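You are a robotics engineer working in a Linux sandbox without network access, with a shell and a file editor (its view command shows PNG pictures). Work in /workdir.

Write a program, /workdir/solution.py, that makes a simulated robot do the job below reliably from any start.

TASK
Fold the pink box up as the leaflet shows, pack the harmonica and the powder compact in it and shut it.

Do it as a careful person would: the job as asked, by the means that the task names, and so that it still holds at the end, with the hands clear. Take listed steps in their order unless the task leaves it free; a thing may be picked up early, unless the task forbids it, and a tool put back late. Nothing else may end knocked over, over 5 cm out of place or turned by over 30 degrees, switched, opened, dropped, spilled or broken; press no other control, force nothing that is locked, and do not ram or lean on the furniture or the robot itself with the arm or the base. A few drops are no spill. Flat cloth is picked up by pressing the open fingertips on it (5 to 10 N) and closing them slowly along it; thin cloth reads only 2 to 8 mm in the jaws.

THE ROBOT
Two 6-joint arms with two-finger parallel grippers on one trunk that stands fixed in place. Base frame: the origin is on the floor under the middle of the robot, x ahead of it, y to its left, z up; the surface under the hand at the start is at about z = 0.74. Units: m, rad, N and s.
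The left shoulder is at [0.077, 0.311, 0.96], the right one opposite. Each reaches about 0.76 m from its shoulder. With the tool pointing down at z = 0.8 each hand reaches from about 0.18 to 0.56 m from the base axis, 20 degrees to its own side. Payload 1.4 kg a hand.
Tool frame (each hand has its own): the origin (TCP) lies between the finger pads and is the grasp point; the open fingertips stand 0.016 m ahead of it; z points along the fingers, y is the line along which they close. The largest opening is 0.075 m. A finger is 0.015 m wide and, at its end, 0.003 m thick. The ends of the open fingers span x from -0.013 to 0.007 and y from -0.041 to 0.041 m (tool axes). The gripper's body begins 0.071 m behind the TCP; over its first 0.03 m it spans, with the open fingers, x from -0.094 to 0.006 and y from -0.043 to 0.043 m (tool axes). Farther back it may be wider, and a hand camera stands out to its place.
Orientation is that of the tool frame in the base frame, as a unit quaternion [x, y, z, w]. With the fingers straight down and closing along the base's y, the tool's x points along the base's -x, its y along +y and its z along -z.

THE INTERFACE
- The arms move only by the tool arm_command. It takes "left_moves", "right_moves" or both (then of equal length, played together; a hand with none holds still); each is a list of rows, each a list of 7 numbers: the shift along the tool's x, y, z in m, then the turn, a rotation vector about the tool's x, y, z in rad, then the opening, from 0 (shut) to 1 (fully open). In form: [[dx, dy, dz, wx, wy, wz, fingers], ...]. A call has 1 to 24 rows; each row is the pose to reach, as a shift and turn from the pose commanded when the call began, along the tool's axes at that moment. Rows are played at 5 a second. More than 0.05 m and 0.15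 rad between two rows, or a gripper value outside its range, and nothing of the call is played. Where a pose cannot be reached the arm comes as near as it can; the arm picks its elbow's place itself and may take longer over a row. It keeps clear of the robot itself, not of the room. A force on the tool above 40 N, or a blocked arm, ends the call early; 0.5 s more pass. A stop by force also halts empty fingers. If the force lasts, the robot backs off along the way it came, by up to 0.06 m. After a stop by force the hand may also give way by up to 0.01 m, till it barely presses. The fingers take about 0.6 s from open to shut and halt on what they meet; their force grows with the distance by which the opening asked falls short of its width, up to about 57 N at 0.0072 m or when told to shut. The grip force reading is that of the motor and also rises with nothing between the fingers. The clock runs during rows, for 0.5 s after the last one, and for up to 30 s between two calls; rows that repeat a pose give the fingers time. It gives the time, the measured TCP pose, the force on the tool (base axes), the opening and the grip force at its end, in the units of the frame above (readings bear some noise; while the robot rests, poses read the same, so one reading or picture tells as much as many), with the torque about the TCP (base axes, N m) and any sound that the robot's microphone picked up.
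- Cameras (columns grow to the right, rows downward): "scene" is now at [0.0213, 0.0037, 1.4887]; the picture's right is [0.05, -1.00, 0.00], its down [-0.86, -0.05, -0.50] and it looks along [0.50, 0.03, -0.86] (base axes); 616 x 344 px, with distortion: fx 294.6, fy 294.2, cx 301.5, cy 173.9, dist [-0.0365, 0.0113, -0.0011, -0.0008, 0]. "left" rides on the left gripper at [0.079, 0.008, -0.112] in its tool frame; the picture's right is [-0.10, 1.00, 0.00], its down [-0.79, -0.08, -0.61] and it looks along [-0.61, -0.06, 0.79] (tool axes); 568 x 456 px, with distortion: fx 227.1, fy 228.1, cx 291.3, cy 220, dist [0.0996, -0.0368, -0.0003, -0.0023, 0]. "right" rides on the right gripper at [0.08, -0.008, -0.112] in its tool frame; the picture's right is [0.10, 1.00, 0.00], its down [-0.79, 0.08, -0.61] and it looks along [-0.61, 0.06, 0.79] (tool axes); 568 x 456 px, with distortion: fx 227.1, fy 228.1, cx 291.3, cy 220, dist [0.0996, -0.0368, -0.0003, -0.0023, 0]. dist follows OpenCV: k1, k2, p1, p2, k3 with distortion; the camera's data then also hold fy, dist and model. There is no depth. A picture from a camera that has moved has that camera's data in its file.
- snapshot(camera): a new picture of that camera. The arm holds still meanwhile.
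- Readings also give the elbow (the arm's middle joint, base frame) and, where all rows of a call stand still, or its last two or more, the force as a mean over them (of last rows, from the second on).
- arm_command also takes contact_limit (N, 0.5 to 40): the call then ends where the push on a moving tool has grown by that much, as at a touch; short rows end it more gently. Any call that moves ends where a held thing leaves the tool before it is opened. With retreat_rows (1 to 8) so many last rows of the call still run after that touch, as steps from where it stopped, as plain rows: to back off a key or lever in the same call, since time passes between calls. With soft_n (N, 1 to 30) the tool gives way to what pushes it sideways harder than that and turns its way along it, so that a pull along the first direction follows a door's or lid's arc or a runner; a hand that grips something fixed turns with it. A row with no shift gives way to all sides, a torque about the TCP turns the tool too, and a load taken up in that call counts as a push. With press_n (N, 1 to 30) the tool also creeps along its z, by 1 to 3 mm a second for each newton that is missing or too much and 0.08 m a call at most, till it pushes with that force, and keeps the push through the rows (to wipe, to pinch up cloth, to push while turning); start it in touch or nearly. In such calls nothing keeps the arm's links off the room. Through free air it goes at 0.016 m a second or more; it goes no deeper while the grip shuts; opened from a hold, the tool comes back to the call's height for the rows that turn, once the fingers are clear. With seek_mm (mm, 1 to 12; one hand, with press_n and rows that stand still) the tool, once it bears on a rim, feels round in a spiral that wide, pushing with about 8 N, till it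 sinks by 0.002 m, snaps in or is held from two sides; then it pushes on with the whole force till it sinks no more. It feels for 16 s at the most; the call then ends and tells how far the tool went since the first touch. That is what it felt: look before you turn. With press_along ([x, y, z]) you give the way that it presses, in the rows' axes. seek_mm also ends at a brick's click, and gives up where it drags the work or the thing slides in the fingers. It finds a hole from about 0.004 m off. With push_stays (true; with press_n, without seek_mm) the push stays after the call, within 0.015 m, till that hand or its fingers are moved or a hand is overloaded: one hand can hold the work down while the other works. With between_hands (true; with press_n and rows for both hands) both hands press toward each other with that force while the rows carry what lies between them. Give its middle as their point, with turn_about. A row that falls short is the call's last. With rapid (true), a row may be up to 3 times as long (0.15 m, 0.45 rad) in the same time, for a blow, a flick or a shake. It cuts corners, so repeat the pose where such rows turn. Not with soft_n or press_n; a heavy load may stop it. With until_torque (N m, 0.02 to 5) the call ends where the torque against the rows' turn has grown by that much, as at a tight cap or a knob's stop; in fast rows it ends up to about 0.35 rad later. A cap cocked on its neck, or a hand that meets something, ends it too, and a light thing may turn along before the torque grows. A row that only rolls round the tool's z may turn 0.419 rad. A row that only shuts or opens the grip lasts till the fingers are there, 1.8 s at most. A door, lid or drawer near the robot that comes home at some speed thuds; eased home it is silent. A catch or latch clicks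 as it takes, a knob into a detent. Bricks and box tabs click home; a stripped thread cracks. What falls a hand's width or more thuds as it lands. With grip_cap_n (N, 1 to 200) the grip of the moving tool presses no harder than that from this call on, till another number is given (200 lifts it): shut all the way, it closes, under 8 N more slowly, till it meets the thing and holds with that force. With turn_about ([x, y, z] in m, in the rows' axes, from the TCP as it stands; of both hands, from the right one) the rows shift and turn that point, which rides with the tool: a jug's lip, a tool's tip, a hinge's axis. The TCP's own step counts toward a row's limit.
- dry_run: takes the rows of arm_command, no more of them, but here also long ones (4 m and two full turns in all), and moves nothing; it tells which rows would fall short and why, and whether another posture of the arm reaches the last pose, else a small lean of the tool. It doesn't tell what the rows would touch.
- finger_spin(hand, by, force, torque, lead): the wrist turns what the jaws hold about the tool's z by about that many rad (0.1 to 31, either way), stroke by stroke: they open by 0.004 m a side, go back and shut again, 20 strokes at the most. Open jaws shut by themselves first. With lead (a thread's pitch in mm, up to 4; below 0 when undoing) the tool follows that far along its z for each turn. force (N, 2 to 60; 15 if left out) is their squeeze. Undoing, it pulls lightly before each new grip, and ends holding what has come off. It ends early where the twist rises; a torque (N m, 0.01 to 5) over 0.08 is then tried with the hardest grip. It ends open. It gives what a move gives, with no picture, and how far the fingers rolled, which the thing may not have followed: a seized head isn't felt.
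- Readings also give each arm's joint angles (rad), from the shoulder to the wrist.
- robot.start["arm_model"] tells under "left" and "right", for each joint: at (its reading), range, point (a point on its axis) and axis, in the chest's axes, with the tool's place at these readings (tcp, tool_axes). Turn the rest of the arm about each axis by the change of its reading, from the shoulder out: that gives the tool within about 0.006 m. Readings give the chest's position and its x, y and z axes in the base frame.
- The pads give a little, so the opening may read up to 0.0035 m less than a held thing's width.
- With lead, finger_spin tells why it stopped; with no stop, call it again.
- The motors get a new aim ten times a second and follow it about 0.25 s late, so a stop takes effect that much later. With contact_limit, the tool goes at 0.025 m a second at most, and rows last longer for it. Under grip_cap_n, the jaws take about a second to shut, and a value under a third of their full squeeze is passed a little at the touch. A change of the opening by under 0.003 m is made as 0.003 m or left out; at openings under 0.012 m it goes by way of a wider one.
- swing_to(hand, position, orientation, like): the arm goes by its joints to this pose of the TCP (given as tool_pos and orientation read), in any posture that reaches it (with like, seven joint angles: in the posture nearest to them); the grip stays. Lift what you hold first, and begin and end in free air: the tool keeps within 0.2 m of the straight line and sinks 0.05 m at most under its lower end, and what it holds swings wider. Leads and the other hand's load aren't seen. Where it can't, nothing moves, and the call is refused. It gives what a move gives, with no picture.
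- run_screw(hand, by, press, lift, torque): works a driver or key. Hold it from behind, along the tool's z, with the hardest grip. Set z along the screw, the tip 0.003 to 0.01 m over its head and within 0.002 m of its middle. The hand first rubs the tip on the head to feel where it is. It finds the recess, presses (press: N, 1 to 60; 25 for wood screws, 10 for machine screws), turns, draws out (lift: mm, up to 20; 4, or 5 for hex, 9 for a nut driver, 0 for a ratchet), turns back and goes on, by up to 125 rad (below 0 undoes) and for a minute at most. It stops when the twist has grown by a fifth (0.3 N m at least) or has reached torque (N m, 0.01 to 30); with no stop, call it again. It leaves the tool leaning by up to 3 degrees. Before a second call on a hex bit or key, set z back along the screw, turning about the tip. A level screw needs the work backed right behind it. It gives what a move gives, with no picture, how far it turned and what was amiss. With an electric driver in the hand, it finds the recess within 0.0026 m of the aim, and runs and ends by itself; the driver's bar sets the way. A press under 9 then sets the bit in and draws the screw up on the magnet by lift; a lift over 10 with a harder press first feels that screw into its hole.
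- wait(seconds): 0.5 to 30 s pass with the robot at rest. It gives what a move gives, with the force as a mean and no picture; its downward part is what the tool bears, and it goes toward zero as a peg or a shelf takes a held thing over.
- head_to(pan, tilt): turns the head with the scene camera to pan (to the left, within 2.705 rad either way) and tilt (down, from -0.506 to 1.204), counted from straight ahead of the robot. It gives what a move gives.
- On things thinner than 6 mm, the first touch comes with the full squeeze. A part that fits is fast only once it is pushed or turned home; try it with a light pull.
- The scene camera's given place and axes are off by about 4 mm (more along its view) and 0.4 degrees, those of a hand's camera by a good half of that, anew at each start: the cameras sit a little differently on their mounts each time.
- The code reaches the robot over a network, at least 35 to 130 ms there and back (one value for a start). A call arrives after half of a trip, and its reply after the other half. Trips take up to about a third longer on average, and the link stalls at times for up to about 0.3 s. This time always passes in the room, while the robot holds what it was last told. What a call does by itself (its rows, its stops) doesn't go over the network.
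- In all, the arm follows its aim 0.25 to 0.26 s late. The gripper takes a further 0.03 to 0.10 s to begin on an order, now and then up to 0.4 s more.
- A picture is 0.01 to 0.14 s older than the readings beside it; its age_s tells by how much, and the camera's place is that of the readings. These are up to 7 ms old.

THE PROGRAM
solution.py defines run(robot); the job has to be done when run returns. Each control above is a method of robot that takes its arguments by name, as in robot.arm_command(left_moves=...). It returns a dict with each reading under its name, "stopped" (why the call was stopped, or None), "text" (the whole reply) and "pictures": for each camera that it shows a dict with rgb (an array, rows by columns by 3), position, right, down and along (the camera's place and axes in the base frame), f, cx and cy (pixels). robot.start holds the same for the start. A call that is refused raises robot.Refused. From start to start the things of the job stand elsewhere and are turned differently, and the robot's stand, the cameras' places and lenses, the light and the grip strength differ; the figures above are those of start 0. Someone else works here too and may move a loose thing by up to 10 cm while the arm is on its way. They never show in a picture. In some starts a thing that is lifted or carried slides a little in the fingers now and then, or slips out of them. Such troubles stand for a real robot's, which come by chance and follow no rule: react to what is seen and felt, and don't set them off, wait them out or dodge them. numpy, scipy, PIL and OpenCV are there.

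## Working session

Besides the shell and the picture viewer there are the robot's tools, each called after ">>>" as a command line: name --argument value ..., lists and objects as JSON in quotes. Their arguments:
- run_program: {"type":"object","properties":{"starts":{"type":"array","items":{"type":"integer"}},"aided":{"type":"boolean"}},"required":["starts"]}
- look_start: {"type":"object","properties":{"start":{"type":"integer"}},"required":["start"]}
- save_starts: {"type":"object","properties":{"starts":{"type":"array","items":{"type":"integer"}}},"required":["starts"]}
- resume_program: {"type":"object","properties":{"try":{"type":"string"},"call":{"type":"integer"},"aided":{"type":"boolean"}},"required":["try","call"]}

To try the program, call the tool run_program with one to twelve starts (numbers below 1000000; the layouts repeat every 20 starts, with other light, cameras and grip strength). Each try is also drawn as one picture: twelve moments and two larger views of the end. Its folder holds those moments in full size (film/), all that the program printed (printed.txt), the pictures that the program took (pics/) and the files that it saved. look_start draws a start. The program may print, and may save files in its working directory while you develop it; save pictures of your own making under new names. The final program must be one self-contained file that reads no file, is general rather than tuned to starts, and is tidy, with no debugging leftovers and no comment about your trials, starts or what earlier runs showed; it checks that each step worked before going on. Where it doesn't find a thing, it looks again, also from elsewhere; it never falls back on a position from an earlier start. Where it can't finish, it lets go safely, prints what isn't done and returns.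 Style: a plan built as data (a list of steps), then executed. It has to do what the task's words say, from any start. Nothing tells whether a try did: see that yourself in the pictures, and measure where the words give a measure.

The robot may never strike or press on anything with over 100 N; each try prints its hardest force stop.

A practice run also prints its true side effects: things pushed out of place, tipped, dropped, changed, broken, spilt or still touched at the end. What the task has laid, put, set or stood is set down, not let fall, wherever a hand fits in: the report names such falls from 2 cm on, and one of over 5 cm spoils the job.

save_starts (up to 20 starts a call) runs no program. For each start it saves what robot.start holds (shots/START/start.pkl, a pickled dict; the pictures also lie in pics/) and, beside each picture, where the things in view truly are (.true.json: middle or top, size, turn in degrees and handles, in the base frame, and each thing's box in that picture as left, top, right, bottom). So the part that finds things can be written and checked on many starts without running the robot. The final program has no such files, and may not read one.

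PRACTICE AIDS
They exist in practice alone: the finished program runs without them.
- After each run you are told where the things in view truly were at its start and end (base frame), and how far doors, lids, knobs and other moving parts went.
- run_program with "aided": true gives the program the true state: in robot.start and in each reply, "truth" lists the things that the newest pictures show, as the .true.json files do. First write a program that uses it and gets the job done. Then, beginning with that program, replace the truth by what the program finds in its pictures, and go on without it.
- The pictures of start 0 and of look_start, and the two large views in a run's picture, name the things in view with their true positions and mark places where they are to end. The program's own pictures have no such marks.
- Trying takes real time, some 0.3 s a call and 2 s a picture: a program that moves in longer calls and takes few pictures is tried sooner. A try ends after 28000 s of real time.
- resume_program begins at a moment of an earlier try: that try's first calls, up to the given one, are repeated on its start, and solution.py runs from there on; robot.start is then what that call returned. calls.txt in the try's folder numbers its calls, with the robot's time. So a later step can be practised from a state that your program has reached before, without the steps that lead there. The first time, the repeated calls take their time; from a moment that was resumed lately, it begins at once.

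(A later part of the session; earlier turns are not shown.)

```bash
cd /workdir; cat src/h_fold.py; cat dev/x4.py
```

```text
# ---------------------------------------------------------------- folding

FINGER = 3.0


def crease_keeps(bend):
    """The angle to which a crease springs back from its sharpest bend."""
    return max(0.0, 0.57 * (bend - 12.5))


def touch_down(job, hand, pose, above=12):
    """Lowers a hand gently onto its place and then builds up the pose's push."""
    job.hands.move(hand, pose.shifted(above * UP), mm=14)
    job.hands.learn_trim(hand)
    job.hands.move(hand, pose.shifted(-UP), pose, mm=4)


def drag(job, hand, goal):
    """Slides the box to (x, y, yaw), with the open fingertips pressed on its lying back wall."""
    grip = Pose((0, 106, CARD), frame(-UP, U), push=-9 * UP)
    for _ in range(5):
        B, centre = job.belief.box()
        shift, twist = B.T @ (np.r_[goal[:2], TABLE] - centre) * 1000, goal[2] - job.belief.mean[2]
        if np.linalg.norm(shift) < 7 and abs(twist) < 0.06:
            return
        end = grip.but(at=turn(UP, twist) @ grip.at + shift, axes=turn(UP, twist) @ grip.axes)
        pull = grip.push + 5.5 * unit(end.at - grip.at)
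        job.hands.travel(hand, grip.shifted(70 * UP))
        touch_down(job, hand, grip)
        job.hands.move(hand, grip.but(push=pull), end.but(push=pull), mm=6, degrees=2, rest=1)
        reached = job.hands.pose(hand)
        job.hands.move(hand, reached.but(push=grip.push), reached, reached.shifted(70 * UP))
        job.belief.reset(PART["box"], goal, (0.015, 0.015, 0.15))
        job.look(hand, 32)
    raise Trouble("the box does not slide to where it can be worked on")


class Crease:
    """The crease of a panel whose parent lies flat, as a hand that closes its jaws along `jaws` works it."""

    def __init__(self, name, along, jaws):
        (u, v), (du, dv) = PANELS[name][1:3]
        self.name, self.out, self.jaws = name, np.array([du, dv, 0.0]), np.array(jaws, float)
        self.hinge = np.array([u, along, CARD / 2] if du else [along, v, CARD / 2])
        self.width = max(np.dot(corner - self.hinge[:2], (du, dv)) for corner in PANELS[name][3][0])
        self.outer = np.sign(np.dot(self.jaws, self.out))

    def axes(self, tilt):
        return frame(leaning(self.out, tilt), self.jaws)

    def on_outside(self, angle, radius):
        """A point on the panel's outer face when it stands at this angle."""
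        return self.hinge + radius * leaning(self.out, 90 + angle) + CARD / 2 * leaning(self.out, angle)

    def hover(self, angle=0):
        """Open jaws over the panel, from where the hand's camera sees it."""
        return self.astride(-3, WIDE, 12).shifted((45 + 0.6 * angle) * UP)

    def astride(self, tilt, gap, inset, press=0.0):
        """The inner fingertip presses on the card, so far inside the crease."""
        return Pose(self.hinge - inset * self.out + CARD / 2 * UP, self.axes(tilt), gap,
                    (0, -self.outer * (gap / 2 + FINGER), TIP), -press * UP)

    def by_edge(self, angle, depth, press=0.0, gap=None):
        """The panel's edge lies so far up the outer pad; the inner fingertip lies on its face."""
        slant = np.radians(min(angle, 90))
        if gap is None:
            gap = min(WIDE, depth / np.tan(slant) + CARD / np.sin(slant))
        return Pose(self.on_outside(angle, self.width), self.axes(max(angle - 90, 0)), gap,
                    (0, self.outer * gap / 2, TIP - depth), -press * UP)


def pry_up(job, hand, crease):
    """Pins the card with one fingertip, grips the lying panel's edge with the other pad and tilts the hand."""
    inset, press, tilt = 12, 27, 44
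    gap = inset + crease.width - FINGER
    touch_down(job, hand, crease.astride(-3, WIDE, inset, press))
    job.hands.move(hand, crease.astride(-3, gap, inset, press).but(gap=gap - 14), rest=2, grip_cap_n=18)
    job.hands.move(hand, crease.astride(tilt, gap - 4, inset - 4, press).but(gap=gap - 18), degrees=6)
    held = job.hands.gap(hand) > gap - 14
    job.hands.move(hand, crease.astride(tilt, gap, inset - 4, 15).but(gap=WIDE), rest=1, grip_cap_n=200)
    job.hands.move(hand, crease.astride(tilt, WIDE, inset - 4), crease.astride(tilt / 2, WIDE, inset).shifted(20 * UP),
                   crease.hover())
    job.expect(crease.name, crease_keeps(tilt + 2) if held else 5, 3 if held else 6)
    return held


def pinch_over(job, hand, crease, top):
    """Shuts the jaws on a raised panel, which stands it up, and bends it on to the angle `top`."""
    angle = job.angle(crease.name)
    depth = min(crease.on_outside(angle, crease.width)[2] - 3, 20)
    start = crease.by_edge(angle, depth, gap=WIDE).shifted(8 * crease.out)
    touch_down(job, hand, start.but(push=-4 * UP) if depth < 20 else start, above=25)
    poses = [crease.by_edge(a, depth, 6) for a in (angle, 30, 40, 50, 65, 90, min(top, 145)) if a >= angle]
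    job.hands.move(hand, *[pose.but(gap=max(pose.gap - 5, 0)) for pose in poses], mm=6, degrees=5, rest=1)
    held, kept = job.hands.gap(hand) > 0.8, crease_keeps(top)
    if top > 145:
        def on_face(angle, tilt, gap, press):
            return Pose(crease.on_outside(angle, crease.width - depth), crease.axes(tilt), gap,
                        (0, crease.outer * gap / 2, TIP), -press * UP)
        job.hands.move(hand, on_face(145, 45, 14, 5), on_face(145, 20, 28, 5), on_face(155, 8, 28, 6),
                       on_face(top, 0, 28, 14), mm=6, rest=2)
        job.hands.move(hand, *[on_face(a, 0, 28, 0).shifted(3 * leaning(crease.out, a))
                               for a in (160, 130, 105, kept - 12)], mm=12)
    else:
        job.hands.move(hand, crease.by_edge(90, depth, 3, gap=0), crease.by_edge(kept - 8, depth, gap=50), mm=10, rest=1)
    job.hands.move(hand, job.hands.pose(hand).shifted(35 * UP), crease.hover(kept))
    job.expect(crease.name, kept if held else angle, 3 if held else 10)
    return held


def fold_lying(job, hand, crease, top):
    """Folds a panel that lies on the table: pries it up, then bends it to the angle `top`."""
    job.hands.travel(hand, crease.hover().shifted(60 * UP))
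    job.hands.move(hand, crease.hover())
    job.check(hand)
    raised = False
    for _ in range(6):
        folded = raised and pinch_over(job, hand, crease, top)
        raised = not raised and pry_up(job, hand, crease)
        job.check(hand)
        if folded:
            job.hands.move(hand, job.hands.pose(hand).shifted(40 * UP))
            return
    raise Trouble(f"the {crease.name} panel does not stay up")


def on_panel(angles, name, spot, pointing, face, gap=0.0, press=0.0):
    """Fingertips at a spot of a panel, pointing along it, with the tool's y out of its inner (1) or outer (-1) face."""
    R, t = panel_poses(angles)[name]
    return Pose(R @ (*spot, CARD / 2) + t, R @ frame((*pointing, 0), face * UP), gap, push=-press * UP)


def back_off(pose, mm):
    return pose.shifted(-mm * pose.axes[:, 2])


def pin(job, hand, spot, axes):
    """Holds the card down on the table with the shut fingertips."""
    pose = Pose((*spot, CARD), axes, 0, push=-18 * UP)
    job.hands.travel(hand, pose.shifted(110 * UP))
    touch_down(job, hand, pose)


def unpin(job, hand):
    pose = job.hands.pose(hand)
    job.hands.move(hand, pose, pose.shifted(110 * UP))
    job.hands.park(hand)


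def fold_ear(job, hand, name, face, slant):
    """Pinches an ear from above and twists it well past its place."""
    side, (u, v), (_, dv), _ = PANELS[name]
    s, stands, top = np.sign(u), job.angle(side), 142

    def grip(ear, wall=88, gap=0.0):
        return on_panel({**job.belief.angles(), side: wall, name: ear}, name, (s * 123, v + dv * 34), (-s, dv * slant), face, gap)

    def around(ear):
        return grip(ear, gap=45).but(at=grip(ear, stands).at + 3 * s * U)

    job.hands.travel(hand, around(0).shifted(85 * UP))
    job.hands.move(hand, around(0).shifted(40 * UP))
    job.check(hand)
    job.hands.move(hand, around(0), mm=14)
    job.hands.move(hand, grip(0), mm=4, rest=1)
    job.hands.move(hand, *[grip(ear) for ear in np.linspace(0, top, 7)[1:]], rest=1)
    held = job.hands.gap(hand) > 0.8
    kept = crease_keeps(top)
    job.hands.move(hand, grip(110), grip(kept), around(kept), around(kept).shifted(85 * UP), mm=14)
    if not held:
        raise Trouble(f"the {name} slipped from the jaws")
    job.expect(name, kept)
    job.check(hand)


def flatten_ear(job, hand, name):
    """Sweeps a back ear round with one finger and squeezes it against its side wall, so that it stays square."""
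    side, (u, v), _, _ = PANELS[name]
    s, height = np.sign(u), 36
    root = s * (81.5 + height / np.tan(np.radians(job.angle(side))))

    def finger(inward, behind, gap, push=(0, 0)):
        return Pose((root - s * inward, v + behind, height), frame(leaning(-V, 14), U), gap, (0, -s * gap / 2, TIP),
                    (-s * push[0], push[1], 0))

    job.hands.travel(hand, finger(-26, 44, 0).shifted(90 * UP))
    job.hands.move(hand, finger(-26, 44, 0).shifted(45 * UP))
    job.check(hand)
    job.hands.move(hand, finger(-26, 44, 0), finger(-8, 44, 0), finger(10, 42, 0, (2.5, -1)), finger(32, 30, 0, (1.5, -2)),
                   finger(34, 26, 62, (1, -2.3)), finger(34, 0, 62, (0, -2.5)), finger(28, -26, 56, (-1.5, -2)), mm=10)
    shut = finger(0, -28, 0).but(at=(s * 82, v - 28, height))
    job.hands.move(hand, shut, mm=4, rest=2)
    held = job.hands.gap(hand) > 4
    job.hands.move(hand, finger(14, -28, 40), finger(40, -10, 70), finger(40, 12, 70), finger(40, 12, 70).shifted(70 * UP), mm=12)
    if not held:
        raise Trouble(f"the {name} slipped from the finger")
    job.expect(name, crease_keeps(175))
    job.expect(side, 62, 4)
    job.check(hand)


def side_grip(job, wall, gap=0.0, press=0.0):
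    return on_panel({**job.belief.angles(), "side+": wall}, "side+", (122, 25), (-1, -0.85), -1, gap, press)


def hold_side(job, hand):
    """Pinches the far side wall, as it leans, and presses the box onto the table."""
    around = side_grip(job, 72, 70)
    job.hands.travel(hand, around.shifted(90 * UP))
    job.hands.move(hand, around.shifted(40 * UP))
    job.check(hand)
    job.hands.move(hand, around, mm=14)
    job.hands.move(hand, side_grip(job, 72), rest=2)
    if job.hands.gap(hand) < 0.8:
        raise Trouble("the jaws missed the side wall")
    job.hands.move(hand, side_grip(job, 72, 0, 16))


def stand_side(job, hand):
    job.hands.move(hand, side_grip(job, 90, 0, 16), degrees=4)


def let_go(job, hand, gap=40):
    pose = job.hands.pose(hand)
    job.hands.move(hand, pose.but(gap=job.hands.opening[hand]), pose.but(gap=gap), rest=1)
    job.hands.move(hand, pose.but(gap=gap).shifted(90 * UP))
    job.hands.park(hand)


def on_inner_wall(front, bend, u, swing, tilt, gap, push=0.0):
    """The leading fingertip on the inner wall's outer face; the jaws' line is swung from v toward u."""
    rim = min(max(0.3 * bend, bend - 80), 90)
    R, t = panel_poses({**dict.fromkeys(CREASES, 0), "front": front, "rim": rim, "inner": bend - rim})["inner"]
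    ahead = turn(UP, -np.radians(swing)) @ V
    return Pose(R @ (u, -182, 0) + t, frame(leaning(ahead, tilt), ahead), gap, (0, gap / 2 + FINGER / 2, TIP), push * R[:, 2])


def raise_front(job, hand):
    """Gets under the pried inner wall and pushes the front wall up by it."""
    start = on_inner_wall(0, 0, -60, 0, 45, 0).but(at=(-60, -196, 8))
    job.hands.travel(hand, start.shifted((0, -30, 90)))
    job.hands.move(hand, start.shifted((0, -22, 15)))
    job.hands.move(hand, start.shifted((0, -15, 0)), start, mm=6)
    for front, bend, swing, tilt, gap in ((8, 32, 0, 45, 0), (20, 36, 0, 45, 0), (40, 38, 0, 45, 0), (55, 40, 15, 38, WIDE),
                                          (65, 40, 45, 30, WIDE), (75, 42, 68, 30, WIDE), (82, 44, 68, 40, WIDE)):
        pose = on_inner_wall(front, bend, -60, swing, tilt, gap, 3)
        job.hands.move(hand, pose, mm=8); where(job, hand, 'lift', pose.point); peek(job)


def roll_in(job, hand):
    """Pushes the near side upright with one finger, rolls the inner wall in with the other, and squeezes it home."""
    for bend, u, swing, tilt, gap, push, aside in ((48, -30, 68, 42, WIDE, 4, 4), (60, -26, 68, 36, WIDE, 6, 4), (80, -24, 68, 20, 68, 8, 4),
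                                                   (105, -30, 68, 5, 58, 9, 3), (110, -36, 55, 5, WIDE, 9, 0), (110, -36, 0, 5, WIDE, 9, 0),
                                                   (125, -36, 0, 0, 48, 6, 0), (150, -36, 0, 0, 30, 3, 0), (180, -36, 0, 0, 8, 0, 0)):
        pose = on_inner_wall(90, bend, u, swing, tilt, gap, push)
        pose = pose.but(push=pose.push + aside * U)
        job.hands.move(hand, pose, mm=8); where(job, hand, 'roll', pose.point); peek(job)
    job.hands.move(hand, pose.but(gap=0), rest=3); where(job, hand, 'squeeze', pose.point); peek(job)
def pry_inner(job,h):
    C=Crease('inner',-20,V); job.hands.travel(h,C.hover().shifted(70*UP)); job.hands.move(h,C.hover()); job.check(h)
    print(pry_up(job,h,C)); job.expect('rim',1,1); job.expect('inner',17,2); job.check(h); job.hands.move(h,job.hands.pose(h).shifted(50*UP))
park=lambda j,h:j.hands.park(h)
PLAN=[("find",find_box),('drag',drag,'left',(0.370,0.01,np.radians(20))),
 ('s-',fold_lying,'left',Crease('side-',42,U),134),('s+',fold_lying,'left',Crease('side+',45,U),134),('park',park,'left'),
 ('pry',pry_inner,'right'),('park',park,'right'),
 ('pin',pin,'left',(35,255),frame(-UP,V)),('fe+',fold_ear,'right','front ear+',1,-0.3),('fe-',fold_ear,'right','front ear-',1,-0.2),('park',park,'right'),('unpin',unpin,'left'),
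 ('pin',pin,'right',(-10,-124),frame(leaning(V,24),V)),('be-',flatten_ear,'left','back ear-'),('be+',flatten_ear,'left','back ear+'),('unpin',unpin,'right'),
 ('hold',hold_side,'left'),('raise',raise_front,'right'),('stand',stand_side,'left'),('roll',roll_in,'right'),('go',let_go,'left'),('go',let_go,'right')]
def run(robot): dev_run(robot,PLAN[:20],('038_start10',154),17)
```

```bash
cd /workdir; cat src/a_geo.py src/b_box.py src/d_arm.py src/f_hands.py src/g_job.py
```

```text
import re
from dataclasses import dataclass, replace

import cv2
import numpy as np
from scipy.ndimage import gaussian_filter, map_coordinates
from scipy.spatial.transform import Rotation

TABLE = 0.74
HANDS = ("left", "right")
SIDE = {"left": 1, "right": -1}
OTHER = {"left": "right", "right": "left"}
UP = np.array([0.0, 0.0, 1.0])


# ---------------------------------------------------------------- geometry

def unit(v):
    v = np.asarray(v, float)
    return v / np.linalg.norm(v)


def turn(axis, angle):
    """Rotation matrix about a unit axis."""
    x, y, z = axis
    k = np.array([[0, -z, y], [z, 0, -x], [-y, x, 0]])
    return np.eye(3) + np.sin(angle) * k + (1 - np.cos(angle)) * k @ k


def from_rotvec(v):
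    angle = np.linalg.norm(v)
    return turn(np.asarray(v) / angle, angle) if angle > 1e-12 else np.eye(3)


def to_rotvec(R):
    return Rotation.from_matrix(R).as_rotvec()


def frame(z, y):
    """Tool axes with the fingers along z, closing as nearly along y as can be."""
    z = unit(z)
    y = unit(y - z * np.dot(y, z))
    return np.c_[np.cross(y, z), y, z]


# ---------------------------------------------------------------- the box
# Box axes, in mm: u across the box, v from the front wall to the lid, w up.

CARD = 3.0


def mirrored(half):
    return half + [(-u, v) for u, v in reversed(half)]


def rect(u0, u1, v0, v1):
    return [(u0, v0), (u1, v0), (u1, v1), (u0, v1)]


def build_panels():
    """name -> (parent, a point on the crease, direction away from it, convex pieces)."""
    panels = {
        "base": (None, (0, 0), (0, 0), [rect(-81.5, 81.5, -76.5, 76.8)]),
        "front": ("base", (0, -76.5), (0, -1), [rect(-82.7, 82.7, -135.5, -76.5)]),
        "rim": ("front", (0, -135.5), (0, -1), [rect(-79, 79, -142.5, -135.5)]),
        "inner": ("rim", (0, -142.5), (0, -1), [mirrored([(76, -200), (79, -142.5)]),
                                                rect(28, 61, -203, -199), rect(-61, -28, -203, -199)]),
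        "back": ("base", (0, 76.8), (0, 1), [rect(-81, 81, 76.8, 136.5)]),
        "lid": ("back", (0, 136.5), (0, 1), [rect(-77, 77, 136.5, 279)]),
        "flap": ("lid", (0, 279), (0, 1), [mirrored([(72.5, 279), (60.5, 330)])]),
    }
    for s, tag in ((1, "+"), (-1, "-")):
        def flip(points):
            return [[(s * u, v) for u, v in points]]
        panels["side" + tag] = ("base", (s * 81.5, 0), (s, 0), flip(rect(81.5, 140.4, -72.8, 75)))
        panels["front ear" + tag] = ("side" + tag, (s * 110, -72.8), (0, -1), flip(
            [(84.3, -72.8), (138.5, -72.8), (138.5, -112), (128, -132.8), (84.3, -132.8)]))
        panels["back ear" + tag] = ("side" + tag, (s * 110, 75), (0, 1), flip(
            [(84.3, 75), (138.5, 75), (138.5, 113.5), (128, 134.3), (84.3, 134.3)]))
        panels["wing" + tag] = ("lid", (s * 77, 210), (s, 0), flip(
            [(77, 143.5), (87, 145.3), (96, 151), (104, 159.5), (112, 170), (128, 200.5), (128, 253), (77, 272.5)]))
    return panels


PANELS = build_panels()
CREASES = [name for name in PANELS if name != "base"]
# Dark gaps in the flat card, each with the creases that must lie flat for it to show.
GAPS = [gap for s, tag in ((1, "+"), (-1, "-")) for gap in (
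    (rect(s * 26, s * 62.5, -71.7, -66.8), ()),
    (rect(s * 82.5, s * 84.5, -132.8, -73), ("side" + tag, "front")),
    (rect(s * 81, s * 84.3, 75, 134.3), ("side" + tag, "back")))]


def panel_poses(angles):
    """name -> (R, t) that take a point of the flat blank to the folded box, in box axes."""
    poses = {"base": (np.eye(3), np.zeros(3))}
    for name in CREASES:
        parent, (u, v), (du, dv), _ = PANELS[name]
        hinge = np.array([u, v, CARD / 2])
        fold = turn((dv, -du, 0), np.radians(angles[name]))
        R, t = poses[parent]
        poses[name] = (R @ fold, t + R @ (hinge - fold @ hinge))
    return poses


def edge_samples(step=5.0):
    """Points along all panel edges with their tangents, panel numbers and gap numbers."""
    rows = []
    outlines = [(k, -1, piece, (0, CARD)) for k, name in enumerate(PANELS) for piece in PANELS[name][3]]
    outlines += [(0, g, gap, (CARD,)) for g, (gap, _) in enumerate(GAPS)]
    for panel, gap, points, levels in outlines:
        points = np.array(points, float)
        for a, b in zip(points, np.roll(points, -1, 0)):
            n = int(np.linalg.norm(b - a) / step + 0.2)
            rows += [(*(a + (b - a) * (i + 0.5) / n), w, *unit(b - a), 0, panel, gap)
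                     for i in range(n) for w in levels]
    rows = np.array(rows)
    return rows[:, :3], rows[:, 3:6], rows[:, 6].astype(int), rows[:, 7].astype(int)


EDGE_POINT, EDGE_TANGENT, EDGE_PANEL, EDGE_GAP = edge_samples()


# ---------------------------------------------------------------- the arms

JOINTS = [0, 1, 3, 4, 5, 6]
STIFFNESS = np.array([80.0, 80.0, 80.0, 10.0, 10.0, 10.0])
FRICTION_LAG = np.array([0.003, 0.012, 0.006, 0.0045, 0.0065, 0.005])
NO_FLAW = np.zeros(11)


class Arm:
    """Kinematics of one arm. A flaw holds its joints' offsets, and the shift and tilt of its foot."""

    def __init__(self, start, hand):
        model = start["arm_model"][hand]
        chest, axes = np.array(start["chest position"]), np.array(start["chest axes"]).T
        self.zero = np.array(model["at"])[JOINTS]
        self.low, self.high = np.array(model["range"])[JOINTS].T
        self.points = np.array(model["point"])[JOINTS] @ axes.T + chest
        self.axes = [unit(axes @ model["axis"][j]) for j in JOINTS]
        self.tool = (Rotation.from_matrix(axes @ np.array(model["tool_axes"]).T).as_matrix(),
                     axes @ model["tcp"] + chest)

    def chain(self, q):
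        """Tool axes, tool place and Jacobian at the joint angles q."""
        R, t, points, axes = np.eye(3), np.zeros(3), [], []
        for point, axis, angle in zip(self.points, self.axes, q - self.zero):
            points.append(R @ point + t)
            axes.append(R @ axis)
            R = R @ turn(axis, angle)
            t = points[-1] - R @ point
        place, axes = R @ self.tool[1] + t, np.array(axes)
        return R @ self.tool[0], place, np.vstack([np.cross(axes, place - points).T, axes.T])

    def pose(self, q, flaw=NO_FLAW):
        R, place, _ = self.chain(q + flaw[:6])
        tilt = from_rotvec([*flaw[9:11], 0])
        return tilt @ R, self.points[0] + tilt @ (place - self.points[0]) + flaw[6:9]

    def solve(self, R, place, seed, flaw=NO_FLAW):
        """Joint readings that put the tool there, or as near as they can, and the miss in m."""
        tilt = from_rotvec([*flaw[9:11], 0])
        R, place = tilt.T @ R, self.points[0] + tilt.T @ (place - flaw[6:9] - self.points[0])
        q, weight = np.array(seed, float), np.array([1, 1, 1, 0.1, 0.1, 0.1])
        for _ in range(40):
            now, at, jacobian = self.chain(q + flaw[:6])
            miss = weight * np.r_[place - at, to_rotvec(R @ now.T)]
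            jacobian = weight[:, None] * jacobian
            pull = jacobian.T @ miss
            jacobian[:, ((q <= self.low + 0.03) & (pull < 0)) | ((q >= self.high - 0.03) & (pull > 0))] = 0
            step = np.linalg.solve(jacobian.T @ jacobian + 1e-4 * np.eye(6), jacobian.T @ miss)
            if abs(step).max() < 1e-4:
                break
            q = np.clip(q + step * min(1, 0.4 / abs(step).max()), self.low + 0.03, self.high - 0.03)
        return q, np.linalg.norm(miss)

    def solve_afresh(self, R, place, flaw=NO_FLAW):
        ahead = place - self.points[0]
        heading = -np.arctan2(ahead[1], ahead[0])
        return min((self.solve(R, place, [heading, 0.6, 1.7, 0.8, 1.57, roll], flaw) for roll in (-1.2, 1.2)),
                   key=lambda found: found[1])

# ---------------------------------------------------------------- moving the hands

WIDE = 75.0
TIP = 16.0


class Trouble(Exception):
    """A step did not work."""


@dataclass(frozen=True)
class Pose:
    """Where a hand is to be, in box axes and mm: its `point` (tool axes) is at `at` and pushes with `push` (N)."""
    at: tuple
    axes: np.ndarray
    gap: float = WIDE
    point: tuple = (0, 0, TIP)
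    push: tuple = (0, 0, 0)

    def but(self, **changes):
        return replace(self, **changes)

    def shifted(self, shift):
        return self.but(at=np.add(self.at, shift), push=(0, 0, 0))

    def toward(self, other, share):
        def mix(a, b):
            return np.multiply(a, 1 - share) + np.multiply(b, share)
        return Pose(mix(self.at, other.at), self.axes @ from_rotvec(share * to_rotvec(self.axes.T @ other.axes)),
                    mix(self.gap, other.gap), mix(self.point, other.point), mix(self.push, other.push))


class Hands:
    """Drives the arms, making up for their flaws, their softness and their joints' friction."""

    def __init__(self, robot, belief):
        self.robot, self.belief, self.arms = robot, belief, belief.arms
        self.reading = robot.start
        self.aim, self.goal, self.load, self.way, self.trim = {}, {}, {}, {}, {}
        self.opening = {hand: min(WIDE, self.gap(hand)) for hand in HANDS}
        for hand in HANDS:
            self.start_from_reading(hand)

    def read_pose(self, hand):
        return (Rotation.from_quat(self.reading[hand + "_orientation"]).as_matrix(),
                np.array(self.reading[hand + "_tool_pos"]))

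    def start_from_reading(self, hand):
        self.aim[hand], self.goal[hand] = self.read_pose(hand), self.joints(hand)
        self.load[hand], self.way[hand], self.trim[hand] = np.zeros((3, 6))

    def joints(self, hand):
        return np.array(self.reading[hand + "_joint angles"])[JOINTS]

    def gap(self, hand):
        return self.reading[hand + "_finger_gap"] * 1000

    def pose(self, hand, point=(0, 0, TIP), q=None):
        """The pose that a hand has, or has at the joint readings q."""
        R, place = self.arms[hand].pose(self.joints(hand) if q is None else q, self.belief.flaw(hand))
        B, centre = self.belief.box()
        return Pose(B.T @ ((place - centre) * 1000 + R @ point), B.T @ R, self.opening[hand], point)

    def solve(self, hand, pose, seed=None):
        """Joint readings for a pose, the joint torques of its push, and the miss in mm."""
        B, centre = self.belief.box()
        R, arm, flaw = B @ pose.axes, self.arms[hand], self.belief.flaw(hand)
        lever = R @ pose.point / 1000
        place = centre + B @ pose.at / 1000 - lever
        q, miss = arm.solve_afresh(R, place, flaw) if seed is None else arm.solve(R, place, seed, flaw)
        force = B @ pose.push
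        return q, arm.chain(q)[2].T @ np.r_[force, np.cross(lever, force)], miss * 1000

    def play(self, hand, path, **options):
        """Runs a path of (joint readings, joint torques, opening in mm)."""
        arm, queue = self.arms[hand], []
        for q, load, gap in path:
            self.way[hand] = np.clip(self.way[hand] + (q - self.goal[hand]) / 0.002, -1, 1)
            self.goal[hand], self.load[hand], self.opening[hand] = q, load, float(np.clip(gap, 0, WIDE))
            command = q + load / STIFFNESS + FRICTION_LAG * self.way[hand] + self.trim[hand]
            queue.append((*arm.pose(np.clip(command, arm.low + 0.01, arm.high - 0.01)), self.opening[hand]))
        while queue:
            R, place = last = self.aim[hand]
            part = []
            while queue and len(part) < 24:
                twist, shift = to_rotvec(last[0].T @ queue[0][0]), queue[0][1] - last[1]
                count = int(max(np.linalg.norm(shift) / 0.047, np.linalg.norm(twist) / 0.143)) + 1
                last = (last[0] @ from_rotvec(twist / count), last[1] + shift / count)
                part.append((*last, queue[0][2] if count > 1 else queue.pop(0)[2]))
            rows = [[*map(float, R.T @ (at - place)), *map(float, to_rotvec(R.T @ axes)), gap / WIDE]
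                    for axes, at, gap in part]
            self.reading = self.robot.arm_command(**{hand + "_moves": rows}, **options)
            stopped = self.reading["stopped"] or "out of reach" in self.reading["text"] and "a pose is out of reach"
            self.aim[hand] = self.read_pose(hand) if stopped else last
            if stopped and "left the tool" in stopped:
                row = re.search(r"row (\d+)", stopped)
                queue = part[min(int(row[1]) if row else 0, len(part) - 1):] + queue
            elif stopped:
                self.start_from_reading(hand)
                raise Trouble(f"the {hand} arm was stopped: {stopped}")

    def move(self, hand, *poses, mm=25, degrees=7, rest=0, **options):
        """Goes straight from pose to pose, by at most so many mm and degrees a row, and rests for so many rows."""
        q, load, path = self.goal[hand], self.load[hand], []
        last = self.pose(hand, poses[0].point, q)
        for pose in poses:
            last = last.but(push=pose.push) if pose is poses[0] else last
            count = 1 + int(max(np.linalg.norm(np.subtract(pose.at, last.at)) / mm, abs(pose.gap - last.gap) / 20,
                                np.degrees(np.linalg.norm(to_rotvec(last.axes.T @ pose.axes))) / degrees,
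                                abs(self.solve(hand, pose.but(at=last.at, axes=last.axes), q)[1] - load).max() / 2))
            before = load
            for share in np.arange(1, count + 1) / count:
                between = last.toward(pose, share)
                q, load, miss = self.solve(hand, between, q)
                if miss > 15:
                    raise Trouble(f"a pose is out of the {hand} arm's reach")
                load = before + (load - before) * share if pose is poses[0] else load
                path.append((q, load, between.gap))
            last = pose
        self.play(hand, path + path[-1:] * rest, **options)

    def swing(self, hand, q, gap):
        """Goes by the joints, through free air."""
        count = 2 + int(abs(q - self.goal[hand]).max() / 0.11)
        self.trim[hand] = self.trim[hand] / 2
        self.play(hand, [(step, np.zeros(6), gap) for step in np.linspace(self.goal[hand], q, count + 1)[1:]])

    def travel(self, hand, pose):
        q, _, miss = self.solve(hand, pose)
        if miss > 15:
            raise Trouble(f"a pose is out of the {hand} arm's reach")
        self.swing(hand, q, pose.gap)

    def learn_trim(self, hand):
        """After a slow move through free air, lets the next moves make up for what this one missed."""
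        self.trim[hand] = self.trim[hand] + 0.5 * np.clip(self.goal[hand] - self.joints(hand), -0.01, 0.01)

    def park(self, hand):
        q, _ = self.arms[hand].solve_afresh(np.diag([-1.0, 1, -1]), np.array([0.3, SIDE[hand] * 0.36, 0.99]))
        if abs(q - self.goal[hand]).max() > 0.05:
            self.swing(hand, q, self.opening[hand])

# ---------------------------------------------------------------- looking

U, V = np.eye(3)[:2]
# Poses from which a left hand looks at the flat blank: its shift from the blank's middle (m),
# its lean away from the arm's foot and to its left, and its roll (degrees).
SURVEY = [((0.0, 0.09, 0.14), 0, 0, 0), ((0.07, 0.02, 0.07), 35, 0, 55), ((-0.03, 0.03, 0.07), 0, -30, 50),
          ((0.0, 0.0, 0.05), 0, 0, -10), ((0.03, 0.10, 0.07), 10, 25, -40), ((0.0, 0.06, 0.06), -5, -15, -70)]


def leaning(direction, degrees):
    """Points down, leant by so many degrees toward a level direction."""
    return np.sin(np.radians(degrees)) * unit(direction) - np.cos(np.radians(degrees)) * UP


class Job:
    """The robot, what it believes, and its ways to look."""

    def __init__(self, robot):
        self.robot = robot
        self.belief = Belief(robot.start)
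        self.hands = Hands(robot, self.belief)

    def picture(self, camera):
        return View(self.robot.snapshot(camera=camera)["pictures"][camera])

    def look(self, camera, widest=10, guesses=({},)):
        """Updates the belief from a new picture. Returns the edge samples that it shows."""
        self.view = self.picture(camera)
        q = None if camera == "scene" else self.hands.joints(camera)
        return self.belief.see(camera, self.view, q, widest, guesses)

    def expect(self, name, angle, sigma=3):
        self.belief.reset(FOLD[name], angle, sigma)

    def check(self, camera):
        """Looks at a box that may have slid a little."""
        self.belief.loosen(PART["box"], (0.008, 0.008, 0.05))
        return self.look(camera, 16)

    def angle(self, name):
        return self.belief.mean[FOLD[name]]


def find_box(job):
    for hand in HANDS:
        job.hands.park(hand)
    for pan, tilt in ((0, 1.1), (0.35, 1.0), (-0.35, 1.0)):
        job.hands.reading = job.robot.head_to(pan=pan, tilt=tilt)
        view = job.picture("scene")
        if job.belief.search_box(view) and len(job.belief.see("scene", view, None, 6)):
            return
    raise Trouble("the box is not to be seen")


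def calibrate(job, hand):
    """Learns an arm's flaws and its camera's mount by looking at the flat blank from several sides."""
    side, views, good = SIDE[hand], [], 0
    for shift, out, across, roll in SURVEY:
        B, centre = job.belief.box()
        at = np.r_[np.clip(centre[:2], (0.33, -0.03), (0.37, 0.03)), TABLE] + np.multiply(shift, (1, side, 1))
        ahead = unit((at - job.belief.arms[hand].points[0]) * (1, 1, 0))
        left = np.cross(UP, ahead)
        z = np.tan(np.radians(out)) * ahead + side * np.tan(np.radians(across)) * left - UP
        axes = frame(z, left) @ turn(UP, side * np.radians(roll))
        job.hands.travel(hand, Pose(B.T @ (at - centre) * 1000, B.T @ axes))
        good += len(job.look(hand, 32 if good < 2 else 16)) > 0
        views.append(job.view)
    job.belief.see_fingertips(hand, views)
    job.hands.park(hand)
    if good < 4:
        raise Trouble(f"the {hand} camera does not see the blank")
```

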